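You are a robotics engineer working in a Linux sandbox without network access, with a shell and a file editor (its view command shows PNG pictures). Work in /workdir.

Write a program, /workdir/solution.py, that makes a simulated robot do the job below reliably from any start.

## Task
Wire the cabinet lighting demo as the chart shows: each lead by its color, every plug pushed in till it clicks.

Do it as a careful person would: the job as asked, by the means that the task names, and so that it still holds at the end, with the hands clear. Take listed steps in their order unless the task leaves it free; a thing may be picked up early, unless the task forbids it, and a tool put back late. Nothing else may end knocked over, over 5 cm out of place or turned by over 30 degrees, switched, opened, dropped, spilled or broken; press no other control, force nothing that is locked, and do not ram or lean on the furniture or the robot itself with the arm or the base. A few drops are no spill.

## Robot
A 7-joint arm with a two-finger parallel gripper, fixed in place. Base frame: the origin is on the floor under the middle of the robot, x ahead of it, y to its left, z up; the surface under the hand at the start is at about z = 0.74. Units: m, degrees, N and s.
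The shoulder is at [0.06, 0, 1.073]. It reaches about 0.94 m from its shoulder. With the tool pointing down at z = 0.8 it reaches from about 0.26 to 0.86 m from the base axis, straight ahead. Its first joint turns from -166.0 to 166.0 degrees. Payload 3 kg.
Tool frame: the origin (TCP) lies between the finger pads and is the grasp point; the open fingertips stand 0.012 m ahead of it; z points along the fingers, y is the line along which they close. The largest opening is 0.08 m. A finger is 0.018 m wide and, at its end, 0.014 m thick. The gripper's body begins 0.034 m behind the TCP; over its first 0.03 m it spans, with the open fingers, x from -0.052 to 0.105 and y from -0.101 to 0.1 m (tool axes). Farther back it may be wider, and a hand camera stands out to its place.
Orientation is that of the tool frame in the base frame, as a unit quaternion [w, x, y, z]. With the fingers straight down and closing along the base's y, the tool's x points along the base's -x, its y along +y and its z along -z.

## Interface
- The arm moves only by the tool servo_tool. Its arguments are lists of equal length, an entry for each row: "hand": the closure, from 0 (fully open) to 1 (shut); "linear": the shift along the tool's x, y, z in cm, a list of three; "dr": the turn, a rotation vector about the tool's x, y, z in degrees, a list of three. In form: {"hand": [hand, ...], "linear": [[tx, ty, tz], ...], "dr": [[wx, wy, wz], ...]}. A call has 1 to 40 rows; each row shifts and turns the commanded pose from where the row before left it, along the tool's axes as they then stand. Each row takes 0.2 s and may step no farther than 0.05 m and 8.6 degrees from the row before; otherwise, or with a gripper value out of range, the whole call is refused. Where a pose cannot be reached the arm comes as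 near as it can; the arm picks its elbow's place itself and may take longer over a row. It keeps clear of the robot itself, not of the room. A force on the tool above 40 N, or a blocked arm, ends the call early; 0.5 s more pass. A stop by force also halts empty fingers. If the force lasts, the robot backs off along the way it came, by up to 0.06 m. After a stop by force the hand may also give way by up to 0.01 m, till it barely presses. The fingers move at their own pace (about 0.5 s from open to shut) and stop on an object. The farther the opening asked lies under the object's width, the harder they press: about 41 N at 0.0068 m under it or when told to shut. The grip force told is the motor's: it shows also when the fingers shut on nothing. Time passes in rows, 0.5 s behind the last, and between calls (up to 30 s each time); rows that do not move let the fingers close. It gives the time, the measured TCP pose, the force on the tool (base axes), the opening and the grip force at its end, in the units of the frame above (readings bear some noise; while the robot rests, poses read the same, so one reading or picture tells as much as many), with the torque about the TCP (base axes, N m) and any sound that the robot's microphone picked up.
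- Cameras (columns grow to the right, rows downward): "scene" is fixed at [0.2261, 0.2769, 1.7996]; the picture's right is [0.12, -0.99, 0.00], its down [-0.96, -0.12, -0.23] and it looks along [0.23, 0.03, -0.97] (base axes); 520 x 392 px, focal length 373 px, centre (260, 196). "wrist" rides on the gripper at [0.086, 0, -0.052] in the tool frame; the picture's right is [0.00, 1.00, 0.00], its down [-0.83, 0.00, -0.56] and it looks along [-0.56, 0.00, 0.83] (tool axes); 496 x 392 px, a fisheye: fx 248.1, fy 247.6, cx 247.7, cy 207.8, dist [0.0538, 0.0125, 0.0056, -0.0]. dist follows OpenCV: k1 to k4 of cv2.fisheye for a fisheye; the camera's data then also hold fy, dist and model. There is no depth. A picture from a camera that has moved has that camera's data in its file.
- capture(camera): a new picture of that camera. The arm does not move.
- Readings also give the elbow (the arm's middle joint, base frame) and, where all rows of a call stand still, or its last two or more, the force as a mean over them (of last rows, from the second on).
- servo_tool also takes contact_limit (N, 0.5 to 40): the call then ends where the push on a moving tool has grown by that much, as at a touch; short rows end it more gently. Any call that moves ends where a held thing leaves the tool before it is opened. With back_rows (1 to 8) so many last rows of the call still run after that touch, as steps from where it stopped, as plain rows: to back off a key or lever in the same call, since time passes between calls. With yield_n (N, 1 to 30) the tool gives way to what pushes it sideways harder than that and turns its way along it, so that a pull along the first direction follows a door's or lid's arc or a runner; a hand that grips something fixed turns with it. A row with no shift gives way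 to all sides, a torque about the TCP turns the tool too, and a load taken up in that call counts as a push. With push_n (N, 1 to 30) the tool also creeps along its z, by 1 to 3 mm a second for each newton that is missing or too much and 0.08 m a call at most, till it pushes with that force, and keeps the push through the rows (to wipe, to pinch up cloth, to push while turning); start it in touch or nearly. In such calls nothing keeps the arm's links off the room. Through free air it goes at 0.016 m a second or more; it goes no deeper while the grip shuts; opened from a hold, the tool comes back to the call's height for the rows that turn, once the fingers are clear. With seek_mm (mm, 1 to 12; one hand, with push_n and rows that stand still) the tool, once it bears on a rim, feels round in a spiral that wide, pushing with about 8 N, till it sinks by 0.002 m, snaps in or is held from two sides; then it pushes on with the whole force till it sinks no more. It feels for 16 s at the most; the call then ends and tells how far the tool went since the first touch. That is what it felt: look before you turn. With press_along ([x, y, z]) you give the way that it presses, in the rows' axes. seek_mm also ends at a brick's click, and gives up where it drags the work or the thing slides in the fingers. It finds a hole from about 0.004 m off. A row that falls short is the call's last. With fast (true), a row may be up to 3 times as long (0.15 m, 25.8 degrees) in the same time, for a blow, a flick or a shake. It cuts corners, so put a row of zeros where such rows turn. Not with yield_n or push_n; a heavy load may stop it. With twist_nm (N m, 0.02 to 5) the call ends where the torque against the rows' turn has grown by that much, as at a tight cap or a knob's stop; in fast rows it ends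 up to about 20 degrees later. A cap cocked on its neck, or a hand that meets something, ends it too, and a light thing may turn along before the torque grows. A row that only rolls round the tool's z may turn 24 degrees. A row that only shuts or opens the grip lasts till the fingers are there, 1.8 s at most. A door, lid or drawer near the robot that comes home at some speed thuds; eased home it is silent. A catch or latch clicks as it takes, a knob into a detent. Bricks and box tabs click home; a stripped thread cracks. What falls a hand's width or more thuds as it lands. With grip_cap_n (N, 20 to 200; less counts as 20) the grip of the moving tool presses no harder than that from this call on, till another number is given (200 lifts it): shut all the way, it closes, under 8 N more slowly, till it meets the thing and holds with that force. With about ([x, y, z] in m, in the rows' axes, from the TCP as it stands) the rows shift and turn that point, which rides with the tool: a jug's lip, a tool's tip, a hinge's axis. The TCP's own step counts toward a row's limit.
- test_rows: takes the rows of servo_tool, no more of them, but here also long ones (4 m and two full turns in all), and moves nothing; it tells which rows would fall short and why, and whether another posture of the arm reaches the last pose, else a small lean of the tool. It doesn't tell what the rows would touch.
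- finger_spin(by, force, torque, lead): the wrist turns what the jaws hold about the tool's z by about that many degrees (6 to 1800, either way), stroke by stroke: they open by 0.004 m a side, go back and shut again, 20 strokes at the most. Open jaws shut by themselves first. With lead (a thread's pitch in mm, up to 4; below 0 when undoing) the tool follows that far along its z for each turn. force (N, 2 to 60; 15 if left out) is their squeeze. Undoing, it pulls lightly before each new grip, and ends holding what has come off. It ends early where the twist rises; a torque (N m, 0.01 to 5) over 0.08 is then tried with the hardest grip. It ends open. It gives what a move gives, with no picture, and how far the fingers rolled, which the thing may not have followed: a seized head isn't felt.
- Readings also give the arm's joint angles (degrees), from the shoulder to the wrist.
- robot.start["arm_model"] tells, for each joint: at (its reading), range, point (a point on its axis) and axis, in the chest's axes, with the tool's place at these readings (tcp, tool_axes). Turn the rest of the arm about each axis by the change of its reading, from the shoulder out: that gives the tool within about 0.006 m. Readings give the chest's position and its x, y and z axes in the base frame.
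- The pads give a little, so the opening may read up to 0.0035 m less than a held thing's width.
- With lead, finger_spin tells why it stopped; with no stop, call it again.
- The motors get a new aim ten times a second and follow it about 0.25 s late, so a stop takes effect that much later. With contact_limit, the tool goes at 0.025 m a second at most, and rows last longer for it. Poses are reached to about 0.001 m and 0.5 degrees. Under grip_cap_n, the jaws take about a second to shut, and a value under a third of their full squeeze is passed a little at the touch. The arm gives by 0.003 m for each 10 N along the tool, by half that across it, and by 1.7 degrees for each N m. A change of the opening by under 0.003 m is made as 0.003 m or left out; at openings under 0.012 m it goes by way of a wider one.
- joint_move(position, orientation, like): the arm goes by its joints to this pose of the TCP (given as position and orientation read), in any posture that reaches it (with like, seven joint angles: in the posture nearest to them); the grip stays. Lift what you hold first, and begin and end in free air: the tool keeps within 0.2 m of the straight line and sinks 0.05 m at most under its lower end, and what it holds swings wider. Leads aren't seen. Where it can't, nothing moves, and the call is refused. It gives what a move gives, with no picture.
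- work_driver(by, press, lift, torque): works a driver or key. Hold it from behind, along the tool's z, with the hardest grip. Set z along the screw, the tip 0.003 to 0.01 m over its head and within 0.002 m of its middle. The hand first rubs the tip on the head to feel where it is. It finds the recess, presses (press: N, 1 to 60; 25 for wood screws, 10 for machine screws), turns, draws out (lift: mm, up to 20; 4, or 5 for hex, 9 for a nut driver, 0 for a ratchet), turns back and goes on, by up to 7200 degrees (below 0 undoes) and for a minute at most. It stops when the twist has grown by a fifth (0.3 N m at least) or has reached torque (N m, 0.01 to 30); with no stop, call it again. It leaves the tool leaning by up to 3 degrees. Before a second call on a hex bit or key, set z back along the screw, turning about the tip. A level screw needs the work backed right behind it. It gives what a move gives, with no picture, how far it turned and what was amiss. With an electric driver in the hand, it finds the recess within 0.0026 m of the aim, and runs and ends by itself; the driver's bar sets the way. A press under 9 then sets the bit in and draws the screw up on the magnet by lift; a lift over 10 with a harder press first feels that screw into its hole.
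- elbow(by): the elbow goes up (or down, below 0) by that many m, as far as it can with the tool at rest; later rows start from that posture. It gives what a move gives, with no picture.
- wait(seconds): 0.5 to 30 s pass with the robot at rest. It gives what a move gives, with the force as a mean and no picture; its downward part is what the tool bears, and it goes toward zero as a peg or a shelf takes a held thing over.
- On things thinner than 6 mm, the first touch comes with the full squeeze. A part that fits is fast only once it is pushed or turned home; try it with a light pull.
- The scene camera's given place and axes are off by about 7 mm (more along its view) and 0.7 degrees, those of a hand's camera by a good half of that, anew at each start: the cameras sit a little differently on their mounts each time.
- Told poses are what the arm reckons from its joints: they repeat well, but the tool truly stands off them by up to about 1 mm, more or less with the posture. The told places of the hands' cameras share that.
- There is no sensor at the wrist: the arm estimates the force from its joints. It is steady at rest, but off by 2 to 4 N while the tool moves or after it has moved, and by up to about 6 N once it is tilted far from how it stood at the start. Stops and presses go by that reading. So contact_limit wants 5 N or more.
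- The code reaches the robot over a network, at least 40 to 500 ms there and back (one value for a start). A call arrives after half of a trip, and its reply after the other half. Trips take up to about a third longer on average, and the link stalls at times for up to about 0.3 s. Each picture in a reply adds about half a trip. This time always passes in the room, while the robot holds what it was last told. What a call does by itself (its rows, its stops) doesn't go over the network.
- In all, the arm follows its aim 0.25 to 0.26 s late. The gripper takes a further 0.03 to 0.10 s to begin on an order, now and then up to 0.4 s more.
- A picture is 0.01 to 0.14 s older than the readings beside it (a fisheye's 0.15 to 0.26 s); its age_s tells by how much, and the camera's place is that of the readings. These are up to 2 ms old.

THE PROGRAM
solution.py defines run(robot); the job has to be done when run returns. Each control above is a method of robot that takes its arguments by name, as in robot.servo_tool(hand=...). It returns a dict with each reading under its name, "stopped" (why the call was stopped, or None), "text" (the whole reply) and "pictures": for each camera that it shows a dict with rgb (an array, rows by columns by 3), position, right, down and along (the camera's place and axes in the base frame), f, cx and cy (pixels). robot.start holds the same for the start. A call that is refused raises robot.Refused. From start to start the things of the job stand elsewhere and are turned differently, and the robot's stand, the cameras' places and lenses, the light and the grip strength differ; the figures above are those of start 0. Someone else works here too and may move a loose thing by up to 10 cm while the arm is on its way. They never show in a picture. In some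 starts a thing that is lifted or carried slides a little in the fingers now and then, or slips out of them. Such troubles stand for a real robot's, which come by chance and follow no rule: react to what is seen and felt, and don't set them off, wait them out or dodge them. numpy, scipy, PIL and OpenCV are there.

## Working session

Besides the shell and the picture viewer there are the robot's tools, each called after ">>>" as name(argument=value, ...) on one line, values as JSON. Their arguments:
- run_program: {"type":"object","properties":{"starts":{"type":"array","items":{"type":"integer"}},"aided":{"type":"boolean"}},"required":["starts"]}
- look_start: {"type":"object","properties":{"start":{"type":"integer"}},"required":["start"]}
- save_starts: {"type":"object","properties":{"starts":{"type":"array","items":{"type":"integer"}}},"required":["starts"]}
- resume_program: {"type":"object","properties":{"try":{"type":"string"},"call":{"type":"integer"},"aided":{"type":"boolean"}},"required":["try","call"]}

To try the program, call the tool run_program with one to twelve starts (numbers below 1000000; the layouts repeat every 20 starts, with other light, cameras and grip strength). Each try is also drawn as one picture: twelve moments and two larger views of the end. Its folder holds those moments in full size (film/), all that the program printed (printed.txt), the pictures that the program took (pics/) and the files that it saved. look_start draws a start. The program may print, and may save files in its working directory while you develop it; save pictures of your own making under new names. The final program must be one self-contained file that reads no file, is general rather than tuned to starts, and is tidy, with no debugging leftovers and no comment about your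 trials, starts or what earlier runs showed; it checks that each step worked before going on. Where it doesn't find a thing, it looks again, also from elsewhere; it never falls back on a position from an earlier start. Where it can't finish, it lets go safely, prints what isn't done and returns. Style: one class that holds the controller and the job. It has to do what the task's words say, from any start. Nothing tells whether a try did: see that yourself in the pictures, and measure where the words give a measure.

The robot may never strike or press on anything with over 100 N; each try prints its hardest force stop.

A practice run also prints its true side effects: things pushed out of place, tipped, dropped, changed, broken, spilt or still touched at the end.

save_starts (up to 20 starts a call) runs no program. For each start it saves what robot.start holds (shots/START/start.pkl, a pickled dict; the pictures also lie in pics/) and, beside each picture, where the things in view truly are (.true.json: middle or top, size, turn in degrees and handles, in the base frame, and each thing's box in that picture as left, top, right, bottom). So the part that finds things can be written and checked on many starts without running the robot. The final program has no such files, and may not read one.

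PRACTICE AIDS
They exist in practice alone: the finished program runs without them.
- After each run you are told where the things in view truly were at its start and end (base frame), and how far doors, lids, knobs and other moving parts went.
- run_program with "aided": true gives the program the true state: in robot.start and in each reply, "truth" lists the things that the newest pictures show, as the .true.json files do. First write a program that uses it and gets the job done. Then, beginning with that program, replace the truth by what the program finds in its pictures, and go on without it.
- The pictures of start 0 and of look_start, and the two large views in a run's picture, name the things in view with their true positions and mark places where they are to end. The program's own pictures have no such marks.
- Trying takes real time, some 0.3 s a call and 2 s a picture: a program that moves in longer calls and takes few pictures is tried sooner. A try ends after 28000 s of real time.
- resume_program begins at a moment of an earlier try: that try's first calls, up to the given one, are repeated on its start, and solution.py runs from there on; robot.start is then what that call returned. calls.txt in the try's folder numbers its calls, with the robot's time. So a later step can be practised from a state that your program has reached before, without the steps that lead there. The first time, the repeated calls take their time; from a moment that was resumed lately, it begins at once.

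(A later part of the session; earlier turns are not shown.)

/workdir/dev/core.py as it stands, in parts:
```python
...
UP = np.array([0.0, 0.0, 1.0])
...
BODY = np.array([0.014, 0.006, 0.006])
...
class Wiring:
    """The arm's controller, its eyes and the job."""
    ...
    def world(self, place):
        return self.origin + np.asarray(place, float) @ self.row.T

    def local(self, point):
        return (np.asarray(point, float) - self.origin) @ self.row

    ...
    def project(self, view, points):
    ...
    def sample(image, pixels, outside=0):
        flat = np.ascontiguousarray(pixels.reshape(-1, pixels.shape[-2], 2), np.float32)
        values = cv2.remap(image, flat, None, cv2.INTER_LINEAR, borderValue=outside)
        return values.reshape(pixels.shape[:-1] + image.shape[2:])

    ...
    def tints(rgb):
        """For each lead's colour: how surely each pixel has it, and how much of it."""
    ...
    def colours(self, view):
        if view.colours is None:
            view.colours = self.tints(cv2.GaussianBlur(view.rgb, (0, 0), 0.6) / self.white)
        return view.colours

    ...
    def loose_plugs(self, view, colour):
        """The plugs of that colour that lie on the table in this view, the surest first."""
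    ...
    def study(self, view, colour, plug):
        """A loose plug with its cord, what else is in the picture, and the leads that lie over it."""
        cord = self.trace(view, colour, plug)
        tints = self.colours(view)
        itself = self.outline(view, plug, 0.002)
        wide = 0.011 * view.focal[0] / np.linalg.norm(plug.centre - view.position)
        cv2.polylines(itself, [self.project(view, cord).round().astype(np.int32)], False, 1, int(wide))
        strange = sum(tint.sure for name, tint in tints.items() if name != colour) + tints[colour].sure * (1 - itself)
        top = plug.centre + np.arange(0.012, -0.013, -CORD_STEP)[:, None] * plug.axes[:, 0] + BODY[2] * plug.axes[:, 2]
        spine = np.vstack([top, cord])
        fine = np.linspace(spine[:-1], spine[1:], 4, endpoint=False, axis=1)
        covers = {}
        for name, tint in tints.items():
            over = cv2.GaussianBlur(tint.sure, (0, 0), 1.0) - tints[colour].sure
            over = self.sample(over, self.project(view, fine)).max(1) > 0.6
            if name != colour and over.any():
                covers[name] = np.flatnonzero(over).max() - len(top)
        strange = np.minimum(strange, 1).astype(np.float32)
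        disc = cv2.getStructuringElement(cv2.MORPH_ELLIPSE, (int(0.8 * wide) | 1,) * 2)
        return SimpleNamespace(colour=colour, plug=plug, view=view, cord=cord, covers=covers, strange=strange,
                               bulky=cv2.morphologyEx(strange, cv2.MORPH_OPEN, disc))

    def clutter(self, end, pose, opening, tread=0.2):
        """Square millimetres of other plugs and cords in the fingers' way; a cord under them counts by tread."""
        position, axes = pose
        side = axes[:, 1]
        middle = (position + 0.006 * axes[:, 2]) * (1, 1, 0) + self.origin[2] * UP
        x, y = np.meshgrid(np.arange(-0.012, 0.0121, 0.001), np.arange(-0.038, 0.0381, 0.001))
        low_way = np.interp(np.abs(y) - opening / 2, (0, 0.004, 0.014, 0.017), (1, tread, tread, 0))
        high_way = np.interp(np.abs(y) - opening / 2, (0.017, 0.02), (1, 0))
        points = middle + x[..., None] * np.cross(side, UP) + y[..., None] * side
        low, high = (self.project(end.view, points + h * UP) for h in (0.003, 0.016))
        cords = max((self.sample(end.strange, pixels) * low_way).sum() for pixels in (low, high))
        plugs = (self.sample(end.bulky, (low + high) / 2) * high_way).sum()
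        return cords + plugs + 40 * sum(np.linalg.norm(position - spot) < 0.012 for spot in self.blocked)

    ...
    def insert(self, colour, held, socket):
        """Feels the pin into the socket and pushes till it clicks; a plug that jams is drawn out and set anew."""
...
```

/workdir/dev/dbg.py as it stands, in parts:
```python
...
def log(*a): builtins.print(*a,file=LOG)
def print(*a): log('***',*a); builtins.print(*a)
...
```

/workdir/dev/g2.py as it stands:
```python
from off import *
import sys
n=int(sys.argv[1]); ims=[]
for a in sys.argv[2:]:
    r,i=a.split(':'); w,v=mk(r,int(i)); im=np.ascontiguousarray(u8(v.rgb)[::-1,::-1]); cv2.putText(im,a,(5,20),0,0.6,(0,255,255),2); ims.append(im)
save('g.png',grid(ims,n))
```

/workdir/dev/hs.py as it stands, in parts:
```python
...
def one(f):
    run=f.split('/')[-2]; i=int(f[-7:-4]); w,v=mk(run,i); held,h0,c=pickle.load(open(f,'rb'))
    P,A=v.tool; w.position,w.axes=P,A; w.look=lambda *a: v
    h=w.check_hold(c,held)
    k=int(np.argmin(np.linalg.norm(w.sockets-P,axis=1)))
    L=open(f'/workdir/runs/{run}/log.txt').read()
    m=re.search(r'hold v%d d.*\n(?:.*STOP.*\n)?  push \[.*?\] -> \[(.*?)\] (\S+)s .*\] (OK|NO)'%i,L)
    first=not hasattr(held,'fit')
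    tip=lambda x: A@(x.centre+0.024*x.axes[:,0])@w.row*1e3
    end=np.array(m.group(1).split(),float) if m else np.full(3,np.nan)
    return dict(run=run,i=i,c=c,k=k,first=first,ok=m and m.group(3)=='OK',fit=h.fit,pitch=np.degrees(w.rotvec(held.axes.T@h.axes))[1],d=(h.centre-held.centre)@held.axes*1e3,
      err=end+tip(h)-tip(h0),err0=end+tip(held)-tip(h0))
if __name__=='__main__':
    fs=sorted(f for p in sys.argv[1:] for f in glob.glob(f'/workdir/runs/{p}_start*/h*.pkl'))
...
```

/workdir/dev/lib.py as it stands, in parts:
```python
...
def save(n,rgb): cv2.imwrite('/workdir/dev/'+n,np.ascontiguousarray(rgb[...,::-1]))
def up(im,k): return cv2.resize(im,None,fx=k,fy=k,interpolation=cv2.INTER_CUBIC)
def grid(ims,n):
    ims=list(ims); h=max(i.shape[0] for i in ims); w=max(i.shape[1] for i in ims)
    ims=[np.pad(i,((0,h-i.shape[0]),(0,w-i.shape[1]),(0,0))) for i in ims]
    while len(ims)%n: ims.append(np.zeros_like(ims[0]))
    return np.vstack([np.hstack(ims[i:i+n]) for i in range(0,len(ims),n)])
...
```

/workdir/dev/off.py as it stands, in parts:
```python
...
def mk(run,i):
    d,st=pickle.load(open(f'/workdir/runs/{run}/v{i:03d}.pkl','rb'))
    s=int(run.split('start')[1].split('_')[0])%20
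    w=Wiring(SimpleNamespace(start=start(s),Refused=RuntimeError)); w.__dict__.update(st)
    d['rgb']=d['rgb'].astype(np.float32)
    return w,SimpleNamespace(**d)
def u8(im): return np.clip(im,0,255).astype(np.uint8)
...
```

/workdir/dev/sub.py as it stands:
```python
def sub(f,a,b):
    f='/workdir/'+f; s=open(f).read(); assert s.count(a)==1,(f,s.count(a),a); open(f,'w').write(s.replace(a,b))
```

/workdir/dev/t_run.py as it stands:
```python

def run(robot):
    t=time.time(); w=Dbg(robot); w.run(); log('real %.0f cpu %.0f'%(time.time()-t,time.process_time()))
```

View /workdir/dev/g.png

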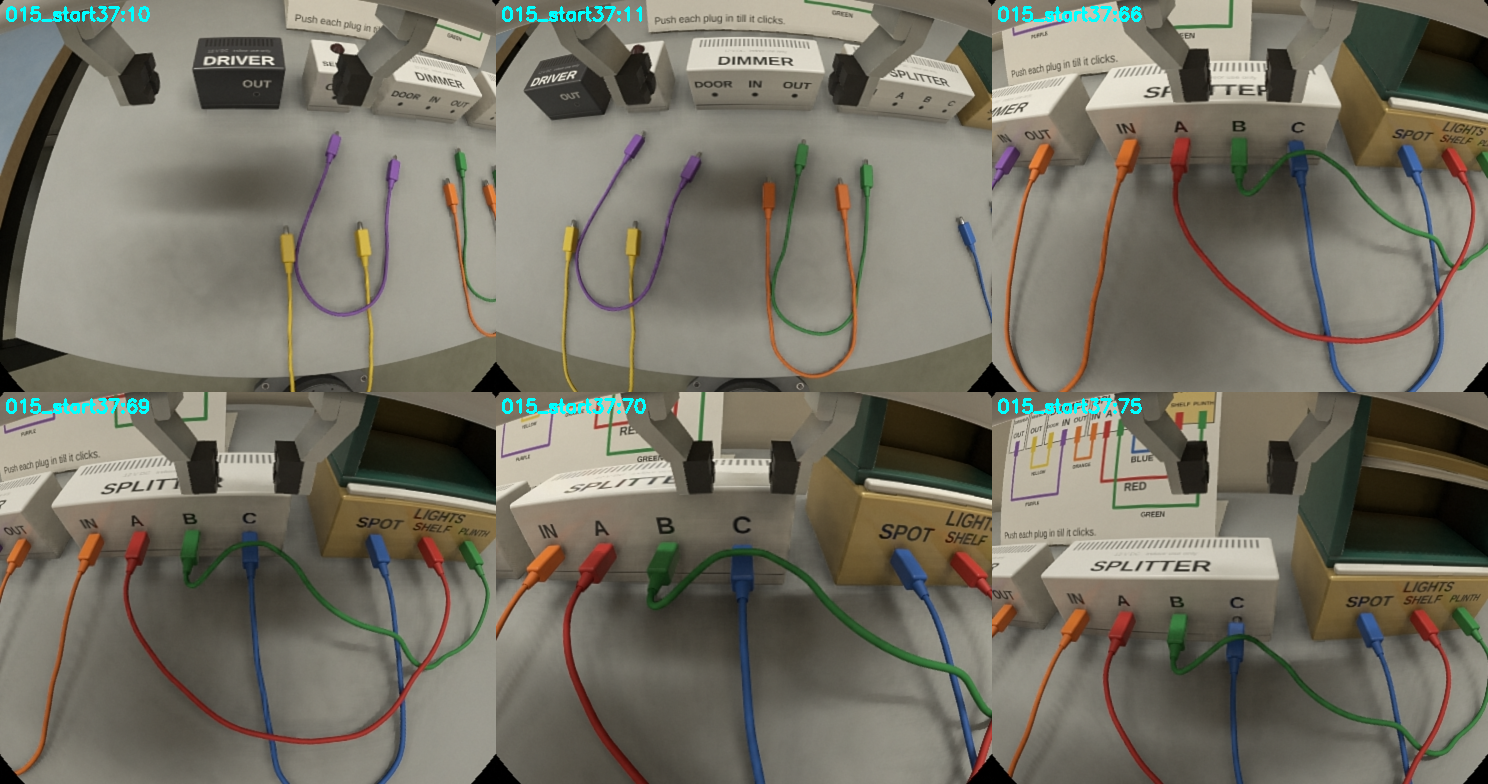

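```bash
cd /workdir/dev && python3 g2.py 3 015_start37:{38,39,42,44,46,48,49,51,54}; sed -n 72,106p ../runs/015_start37/log.txt | grep -v "hover\|shut" | cut -c1-140
```

```text
  hold v50 d [-0.8  0.7  1.5] [-0.   2.2 -0.3] fit 0.85 w 0.0113 F [-1. -0. -0.]
  push [ 0.4 -4.2 -0.4] -> [-0.5 10.  -0.7] 4.6s [-1. -9.  1.] OK {'push_n': 24, 'seek_mm': 3}
BLUE t494 v51 (0.623 -0.138 b-11 f0.74 s0.84) (0.651 -0.156 b14 f0.54 s0.90)
 take (0.651 -0.156 b14 f0.54 s0.90) v51 -> 9 cord 40 {'red': 29} clut 20 tilt 20 back 9 sw 0 op 19
  STOP t507 row 10: the force on the tool changed by as much as was ask w 0.0191 F [0.6, 1.7, 0.9] [ 0.653 -0.162  0.018]
  hold v53 d [1.1 0.2 0.2] [0.  3.6 0.1] fit 0.53 w 0.011 F [ 1.  1. -0.]
  push [ 0.6 -4.6 -0.1] -> [ 0.1  7.4 -0.6] 4.0s [ -0. -10.   1.] OK {'push_n': 24, 'seek_mm': 3}
BLUE t532 v54 (0.600 -0.111 b-3 f0.79 s0.92)
 take (0.600 -0.111 b-3 f0.79 s0.92) v54 -> 8 cord 40 {'red': 25} clut 12 tilt 15 back 13 sw 0 op 26
  hold v56 d [1.7 0.7 1.2] [-0.  -0.3  0.2] fit 0.73 w 0.0113 F [-0.  1. -0.]
  push [ 0.2 -3.8 -0.1] -> [0.3 8.3 0. ] 5.8s [  1. -10.   1.] NO SNAP {'push_n': 24, 'seek_mm': 3}
  push [0.3 8.3 0. ] -> [ 0.1 11.8 -4.6] 2.7s [ -3. -26.   3.] OK {'push_n': 30}
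RED t573 v57 (0.702 -0.127 b-41 f0.89 s0.98) (0.766 -0.177 b-39 f0.88 s1.00)
 take (0.766 -0.177 b-39 f0.88 s1.00) v57 -> 10 cord 40 {} clut 0 tilt 20 back 5 sw 0 op 26
  hold v59 d [-0.1  1.   1.3] [ 0.  -1.3 -0. ] fit 0.86 w 0.0115 F [-0. -0. -1.]
  push [-0.4 -4.8  0.1] -> [-0.7 10.3  0.4] 4.2s [ -1. -10.   1.] OK {'push_n': 24, 'seek_mm': 3}
RED t612 v60 (0.702 -0.125 b-46 f0.89 s0.92)
 take (0.702 -0.125 b-46 f0.89 s0.92) v60 -> 6 cord 40 {'blue': 1} clut 28 tilt 20 back 2 sw 0 op 19
 tow ('7.8', array([ 0.681, -0.227,  0.013]), array([0.098, 0.039, 0.   ]), array([ 0.668, -0.212,  0.006]))
RED t636 v61 (0.673 -0.115 b42 f0.90 s0.96)
 take (0.672 -0.115 b44 f0.88 s0.97) v62 -> 6 cord 40 {} clut 27 tilt 15 back 2 sw 0 op 19
  STOP t651 row 11: the force on the tool changed by as much as was ask w 0.0186 F [-0.8, 0.7, 0.9] [ 0.674 -0.117  0.019]
  hold v64 d [ 0.9  0.6 -1. ] [ 0.   1.2 -0. ] fit 0.89 w 0.0113 F [-2. -1. -1.]
  push [-0.4 -3.9  0.2] -> [-0.2 11.  -0.7] 4.4s [ -0. -10.   0.] OK {'push_n': 24, 'seek_mm': 3}
```

View /workdir/dev/g.png

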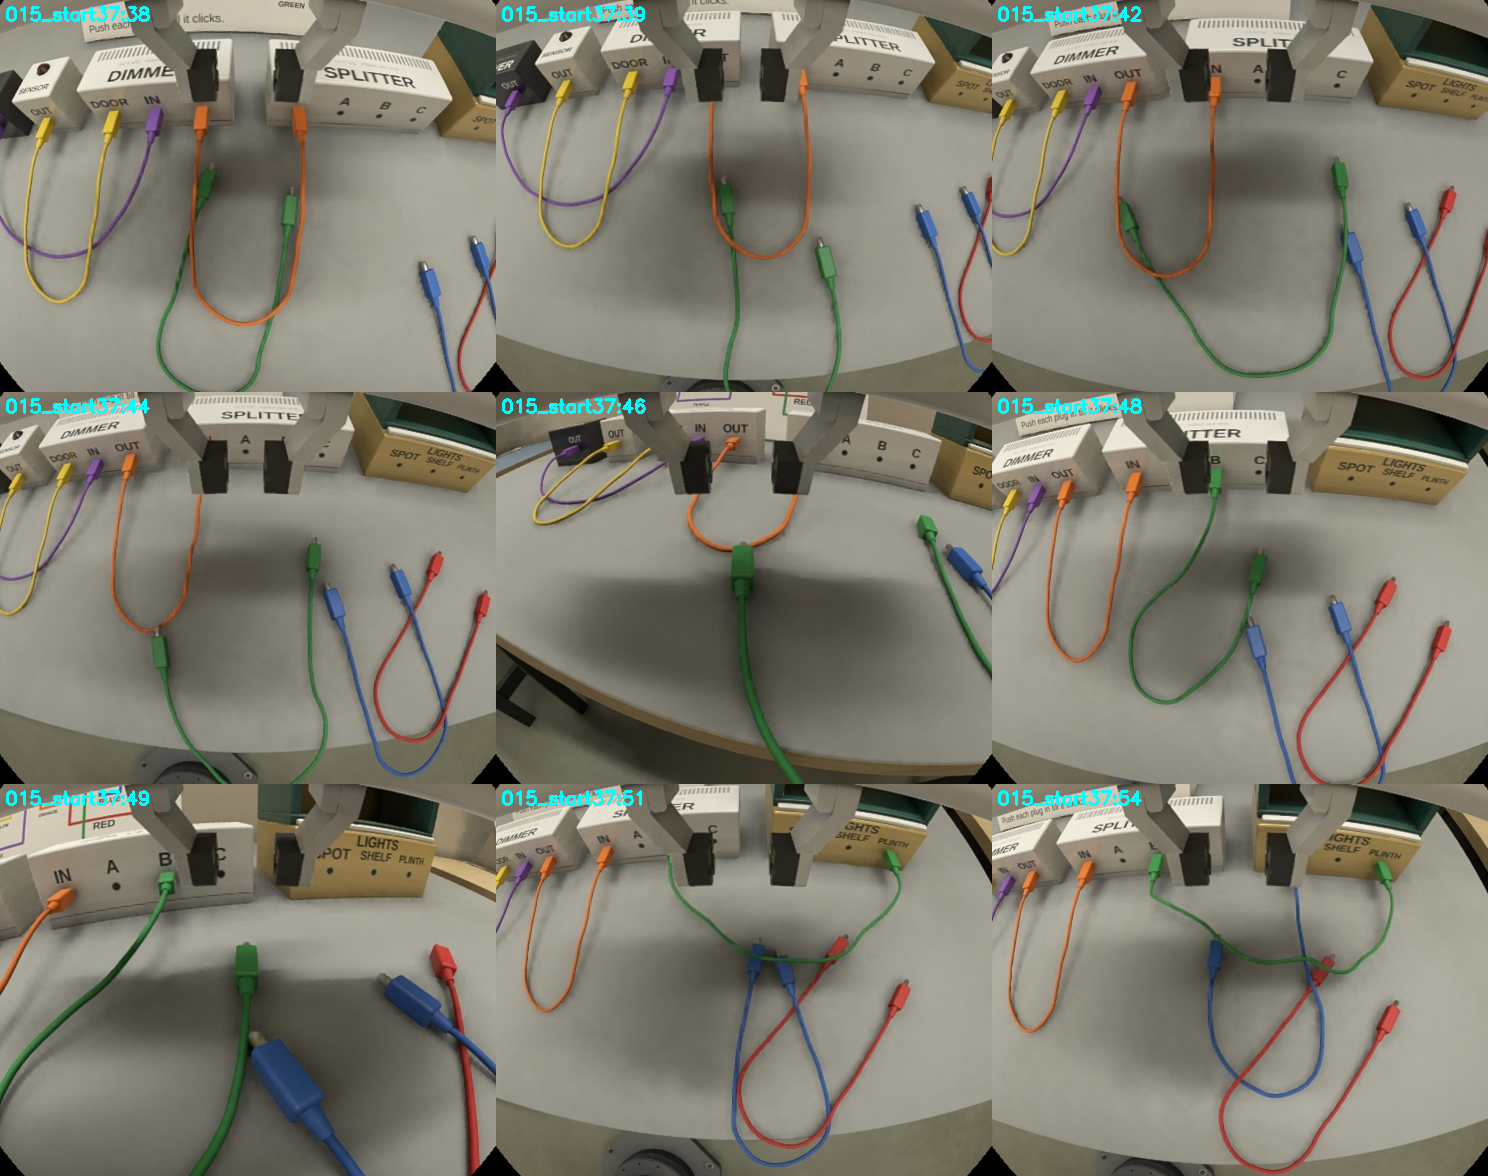

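```bash
cd /workdir/dev && grep -B4 -A7 "STOP t74" ../runs/015_start28/log.txt | cut -c1-140; grep -B4 "STOP t325" ../runs/015_start28/log.txt | cut -c1-140;  grep -B4 "STOP t414\|STOP t442" ../runs/015_start30/log.txt | cut -c1-140; grep -B2 -A2 "STOP t218" ../runs/015_start32/log.txt | cut -c1-140
```

```text
scan () v13 {'r': [[0.85, -0.05], [0.76, -0.05]], 'o': [[0.37, -0.09], [0.29, -0.07]], 'y': [[0.07, -0.06], [-0.0, -0.08]], 'g': [[0.43, -0.
BLUE t60 v14 (0.586 -0.131 b18 f0.88 s0.99) (0.663 -0.107 b18 f0.87 s1.00)
 take (0.586 -0.131 b18 f0.88 s0.99) v14 -> 8 cord 37 {} clut 0 tilt 15 back 5 sw 0 op 26
  hover v15 [ 0.7 -0.  -0.7] [-1.  0.  0.] fit 0.86
  STOP t74 row 1: the force on the tool passed its limit at 40 N (the  w 0.0185 F [-0.4, 0.2, -1.5] [ 0.588 -0.135  0.015]
  shut w18.5 h14.8
*** Trying again: the fingers did not get the blue plug by its sides.
BLUE t82 v16 (0.587 -0.132 b17 f0.88 s0.99) (0.663 -0.107 b18 f0.87 s1.00)
 take (0.587 -0.132 b17 f0.88 s0.99) v16 -> 8 cord 37 {} clut 40 tilt 15 back 5 sw 0 op 26
 tow ('1.4', array([ 0.597, -0.165,  0.013]), array([ 0.009, -0.029,  0.   ]), array([ 0.594, -0.157,  0.006]))
  shut w2.2 h12.9
BLUE t103 v17 (0.593 -0.159 b17 f0.88 s0.99) (0.663 -0.107 b18 f0.89 s1.00)
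RED t308 v32 (0.764 -0.050 b1 f0.84 s0.95) (0.844 -0.049 b1 f0.89 s1.00)
 take (0.764 -0.050 b1 f0.84 s0.95) v32 -> None cord 14 {'green': 1} clut 83 tilt 5 back 5 sw 0 op 19
 tow ('17.3', array([ 0.765, -0.108,  0.013]), array([-0.007, -0.075,  0.   ]), array([ 0.764, -0.122,  0.006]))
  STOP t318 row 10: the force on the tool changed by as much as was ask w 0.0166 F [-0.9, 0.4, -0.2] [ 0.765 -0.108  0.016]
  STOP t325 row 10: the force on the tool changed by as much as was ask w 0.0244 F [-0.6, -0.2, -0.5] [ 0.766 -0.108  0.016]
GREEN t393 v40 (0.440 -0.145 b16 f0.60 s0.83) (0.600 -0.100 b-9 f0.91 s1.00)
 take (0.441 -0.145 b14 f0.82 s0.90) v41 -> 7 cord 40 {'orange': 2} clut 90 tilt 15 back 2 sw 0 op 19
 tow ('40.0', array([ 0.455, -0.196,  0.013]), array([-0.066, -0.061,  0.   ]), array([ 0.43 , -0.22 ,  0.006]))
  STOP t407 row 10: the force on the tool changed by as much as was ask w 0.0159 F [1.0, -0.4, 1.4] [ 0.455 -0.196  0.016]
  STOP t414 row 10: the force on the tool changed by as much as was ask w 0.024 F [0.6, -0.7, 0.5] [ 0.456 -0.197  0.016]
--
GREEN t422 v42 (0.440 -0.144 b16 f0.60 s0.82) (0.600 -0.100 b-9 f0.92 s1.00)
 take (0.441 -0.145 b14 f0.84 s0.89) v43 -> 7 cord 40 {'orange': 2} clut 98 tilt 15 back 2 sw 0 op 19
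 tow ('45.7', array([ 0.461, -0.212,  0.013]), array([ 0.119, -0.018,  0.   ]), array([ 0.51 , -0.219,  0.006]))
  STOP t434 row 11: the force on the tool changed by as much as was ask w 0.0159 F [0.5, -1.3, 1.8] [ 0.461 -0.211  0.016]
  STOP t442 row 10: the force on the tool changed by as much as was ask w 0.024 F [0.2, -1.0, 1.3] [ 0.46  -0.211  0.016]
  shut w10.9 h15.8
  hold v28 d [-1.1 -0.1  1.6] [ 0.   0.9 -0.3] fit 0.87 w 0.0109 F [2. 1. 1.]
  STOP t218 row 3: the force on the tool passed its limit at 40 N (the  w 0.0109 F [-10.5, -2.1, 2.6] [ 0.79  -0.017  0.04 ]
  push [-0.5 -3.8 -0.5] -> [-0.1 10.7 -0.3] 3.7s [-0. -8.  1.] OK {'push_n': 24, 'seek_mm': 3}
RED t225 v29 (0.747 -0.147 b24 f0.88 s0.99) (0.819 -0.114 b25 f0.89 s1.00)
```

```bash
cd /workdir/dev && python3 tr.py 015_start28:32:r 015_start30:41:g 015_start30:43:g 015_start37:51:b; grep -A12 "STOP t470" ../runs/015_start30/log.txt | cut -c1-140; grep -A10 "STOP t350" ../runs/015_start28/log.txt | cut -c1-140
```

```text
red [ 0.844 -0.049  0.006] b1 fit 0.89 sc 1.00 15 {} 2 None 0.0 0.5 0.0
red [ 0.764 -0.05   0.006] b1 fit 0.84 sc 0.95 14 {'green': np.int64(1)} 83 17.3 0.0 0.1 0.1
green [ 0.601 -0.1    0.006] b-9 fit 0.91 sc 0.99 40 {} 0 None 0.0 0.1 0.0
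green [ 0.441 -0.145  0.006] b14 fit 0.82 sc 0.90 40 {'orange': np.int64(2)} 90 40.0 0.0 0.1 0.1
green [ 0.6   -0.1    0.006] b-9 fit 0.91 sc 0.99 40 {} 0 None 0.0 0.1 0.0
green [ 0.441 -0.145  0.006] b14 fit 0.84 sc 0.89 40 {'orange': np.int64(2)} 98 45.7 0.0 0.1 0.1
blue [ 0.651 -0.156  0.006] b14 fit 0.54 sc 0.90 40 {'red': np.int64(29)} 21 None 0.0 0.1 0.0
blue [ 0.623 -0.138  0.006] b-11 fit 0.74 sc 0.84 40 {} 184 1.9 0.0 0.1 0.2
  STOP t470 row 11: the force on the tool changed by as much as was ask w 0.024 F [0.9, -1.7, 1.3] [ 0.456 -0.196  0.016]
*** Trying again: the fingers met something on their way down.
RED t479 v46 (0.709 -0.125 b-34 f0.89 s1.00) (0.777 -0.168 b-33 f0.88 s0.99)
 take (0.777 -0.168 b-33 f0.88 s0.99) v46 -> 10 cord 40 {} clut 0 tilt 20 back 5 sw 0 op 26
  hover v47 [ 0.5  0.1 -1.5] [ 1. -0. -0.] fit 0.87
  shut w11.1 h15.4
  hold v48 d [-0.3  1.2  1.7] [ 0.3 -1.  -0. ] fit 0.80 w 0.0111 F [ 0. -2. -0.]
  push [-0.  -4.  -0.3] -> [-0.2 10.8  0.2] 4.4s [ -2. -10.   2.] OK {'push_n': 24, 'seek_mm': 3}
RED t519 v49 (0.709 -0.124 b-36 f0.88 s0.99)
 take (0.709 -0.124 b-36 f0.88 s0.99) v49 -> 6 cord 40 {} clut 0 tilt 15 back 5 sw 0 op 26
  hover v50 [ 0.2  0.1 -0.7] [-0.  1.  1.] fit 0.87
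  shut w11.1 h15.3
  hold v51 d [0.5 1.5 0.7] [-0.  -1.4 -0.1] fit 0.84 w 0.0111 F [ 1. -0.  1.]
  STOP t350 row 11: the force on the tool changed by as much as was ask w 0.0244 F [-0.8, 0.5, 0.3] [ 0.766 -0.112  0.016]
*** Trying again: the fingers met something on their way down.
RED t357 v34 (0.764 -0.050 b3 f0.86 s0.95) (0.844 -0.049 b1 f0.89 s1.00)
 take (0.764 -0.050 b3 f0.86 s0.95) v34 -> None cord 14 {'green': 2} clut 92 tilt 20 back 9 sw 0 op 19
 tow ('37.6', array([ 0.767, -0.112,  0.013]), array([ 0.004, -0.09 ,  0.   ]), array([ 0.768, -0.138,  0.006]))
  shut w2.6 h12.5
RED t382 v35 (0.760 -0.134 b8 f0.87 s1.00) (0.845 -0.048 b0 f0.90 s1.00)
 take (0.760 -0.134 b9 f0.85 s1.00) v36 -> None cord 40 {} clut 1 tilt 15 back 5 sw 0 op 26
 aside 0.665
  hover v37 [ 0.1  0.1 -0.4] [ 2. -0. -0.] fit 0.86
  shut w11.5 h15.3
```

View /workdir/dev/g.png

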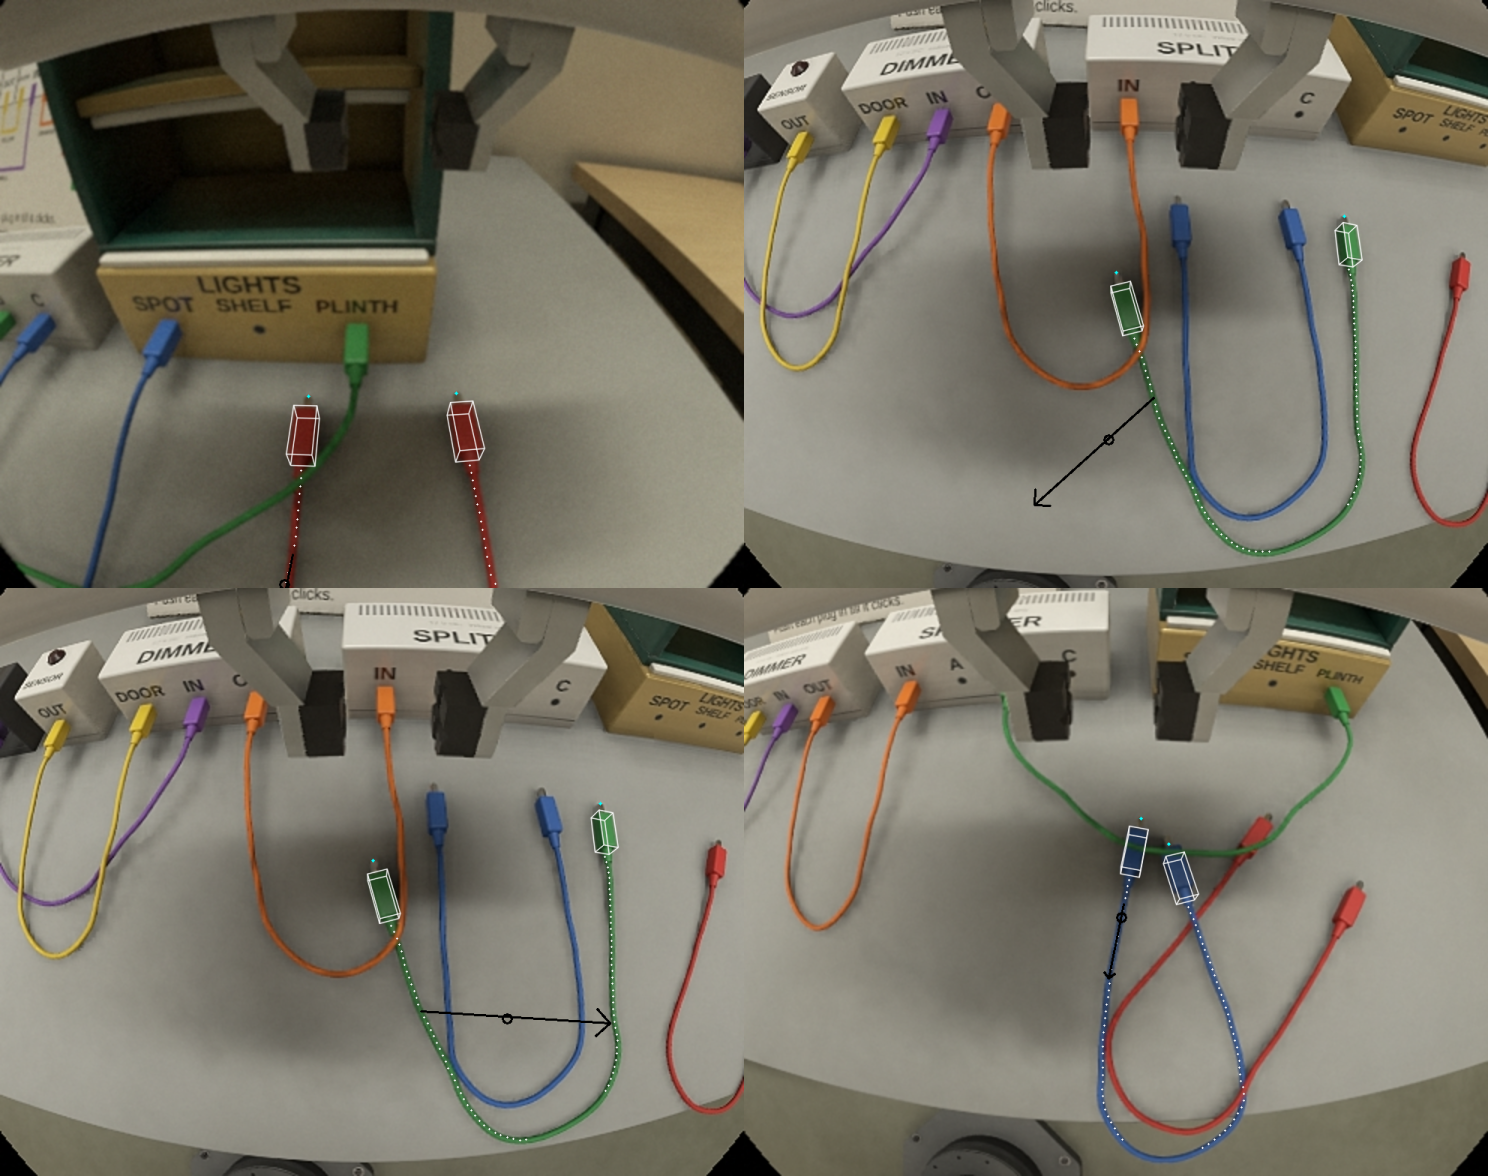

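```bash
cd /workdir/dev && python3 - <<'EOF'
from off import *
np.set_printoptions(linewidth=200,precision=1,suppress=True)
for i in (51,54):
    w,v=mk('015_start37',i); T=w.colours(v)
    for p in w.loose_plugs(v,'blue'):
        line=p.centre+np.arange(0.036,-0.013,-0.002)[:,None]*p.axes[:,0]+BODY[2]*UP
        px=w.project(v,line[None])
        print(w.local(p.centre).round(3)); 
        for c in ('green','blue'): print(c,w.sample(T[c].sure,px)[0])
        print('blur ',w.sample(cv2.GaussianBlur(T['green'].sure,(0,0),1.0),px)[0])
        r,g,b=np.moveaxis(w.sample(v.rgb/w.white.astype(np.float32),px)[0],-1,0); print('hue',(np.degrees(np.arctan2(.866*(g-b),r-(g+b)/2))%360).astype(int))
EOF
```

```text
[ 0.7 -0.2  0. ]
green [0.  0.  0.  0.  0.  0.  0.  0.  0.  0.  1.  0.1 0.  0.  0.  0.  0.  0.  0.  0.  0.  0.  0.  0.  0. ]
blue [0.  0.  0.  0.  0.  0.  0.  0.  0.2 0.1 0.  0.  0.9 1.  1.  1.  1.  1.  1.  1.  1.  1.  1.  1.  1. ]
blur  [0.  0.  0.  0.  0.  0.  0.  0.  0.  0.1 0.6 0.3 0.  0.  0.  0.  0.  0.  0.  0.  0.  0.  0.  0.  0. ]
hue [ 39  48  33  34  40  41  45  48 214 194 141 150 211 219 220 220 220 221 220 221 221 221 221 221 221]
[ 0.6 -0.1  0. ]
green [0. 0. 0. 0. 0. 0. 0. 0. 0. 0. 0. 0. 0. 0. 0. 0. 0. 0. 1. 0. 0. 0. 0. 0. 0.]
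blue [0.  0.  0.  0.  0.  0.  0.  0.  0.  0.  0.  0.4 1.  1.  1.  1.  1.  0.1 0.  0.6 1.  1.  1.  1.  1. ]
blur  [0.  0.  0.  0.  0.  0.  0.  0.  0.  0.  0.  0.  0.  0.  0.  0.  0.  0.3 0.6 0.1 0.  0.  0.  0.  0. ]
hue [ 55  66  53  53  56  48  42  43  44  39  41 222 220 218 219 219 215 170 140 200 218 219 219 219 219]
[ 0.6 -0.1  0. ]
green [0.  0.  0.  0.  0.  0.  0.  0.  0.7 1.  0.9 0.  0.  0.  0.  0.  0.  0.  0.  0.  0.  0.  0.  0.  0. ]
blue [0.  0.  0.  0.  0.  0.  0.  0.  0.  0.  0.  0.3 1.  1.  1.  1.  1.  1.  1.  1.  1.  1.  1.  1.  1. ]
blur  [0.  0.  0.  0.  0.  0.  0.  0.1 0.6 0.9 0.7 0.2 0.  0.  0.  0.  0.  0.  0.  0.  0.  0.  0.  0.  0. ]
hue [ 46 109  35  88  76  67  61  98 113 118 122 189 218 219 219 219 219 219 218 218 218 218 218 220 220]
```

```bash
cd /workdir && cp dev/core.py dev/core_old.py && python3 - <<'EOF'
import sys; sys.path.insert(0,'dev')
from sub import sub
J='src/60_job.py'; C='src/50_cords.py'
sub(C,'''            over = cv2.GaussianBlur(tint.sure, (0, 0), 1.0) - tints[colour].sure
            over = self.sample(over, self.project(view, fine)).max(1) > 0.6
''','''            over = cv2.GaussianBlur(tint.sure, (0, 0), 0.7) - tints[colour].sure
            over = self.sample(over, self.project(view, fine)).max(1) > 0.5
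''')
sub(C,'''        strange = np.minimum(strange, 1).astype(np.float32)
''','''        strange = np.minimum(strange, 1).astype(np.float32)
        nose = top[0] + np.arange(-0.01, 0.022, 0.001)[:, None] * plug.axes[:, 0]
        nose_covered = self.sample(strange, self.project(view, nose[None])).sum() > 1.2
''')
sub(C,'''covers=covers, strange=strange,
                               bulky=''','''covers=covers, nose_covered=nose_covered,
                               strange=strange, bulky=''')
sub(C,'''        cords = max((self.sample(end.strange, pixels) * low_way)''','''        cords = max((self.sample(end.strange, pixels, 0.3) * low_way)''')
EOF
./build.sh dev/t_run.py; cd dev; cat > cv.py <<'EOF'
from off import *
import re,sys,core_old
from multiprocessing import Pool
def one(run):
    out=[]; c=None; n=0
    for l in open(f'/workdir/runs/{run}/log.txt'):
        m=re.match(r'([A-Z]+) t',l)
        if m: c=m[1].lower()
        m=re.match(r' take \((\S+) (\S+) .*\) v(\d+)',l)
        if m:
            w,v=mk(run,int(m[3])); P=w.world((float(m[1]),float(m[2]),0.006))
            ps=[p for p in w.loose_plugs(v,c) if np.linalg.norm(p.centre-P)<0.01]
            if not ps: continue
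            e=w.study(v,c,ps[0]); o=core_old.Wiring.study(w,v,c,ps[0]); n+=1
            if set(e.covers)!=set(o.covers) or e.nose_covered: out.append((run,int(m[3]),c,{k:int(x) for k,x in o.covers.items()},{k:int(x) for k,x in e.covers.items()},bool(e.nose_covered),w.project(v,P).astype(int)))
    return n,out
if __name__=='__main__':
    R=Pool(2).map(one,[os.path.basename(d) for d in sorted(glob.glob('/workdir/runs/015_start*'))])
    print(sum(n for n,_ in R)); ims=[]
    for _,o in R:
        for run,i,c,a,b,nose,px in o:
            w,v=mk(run,i); im=np.pad(u8(v.rgb),((100,100),(100,100),(0,0)))[px[1]:px[1]+140,px[0]+50:px[0]+150][::-1,::-1]
            im=np.ascontiguousarray(up(im,1.5)); cv2.putText(im,'%s:%d %s'%(run[-2:],i,'N'*nose),(2,12),0,0.45,(0,255,255),1)
            cv2.putText(im,' '.join(k[0]+str(x) for k,x in a.items())+'>'+' '.join(k[0]+str(x) for k,x in b.items()),(2,200),0,0.45,(255,255,255),1); ims.append(im)
    print(len(ims)); save('g.png',grid(ims[:50],10))
EOF
time python3 cv.py
```

```text
240
28
real	0m24.338s
user	0m43.091s
sys	0m0.812s
```

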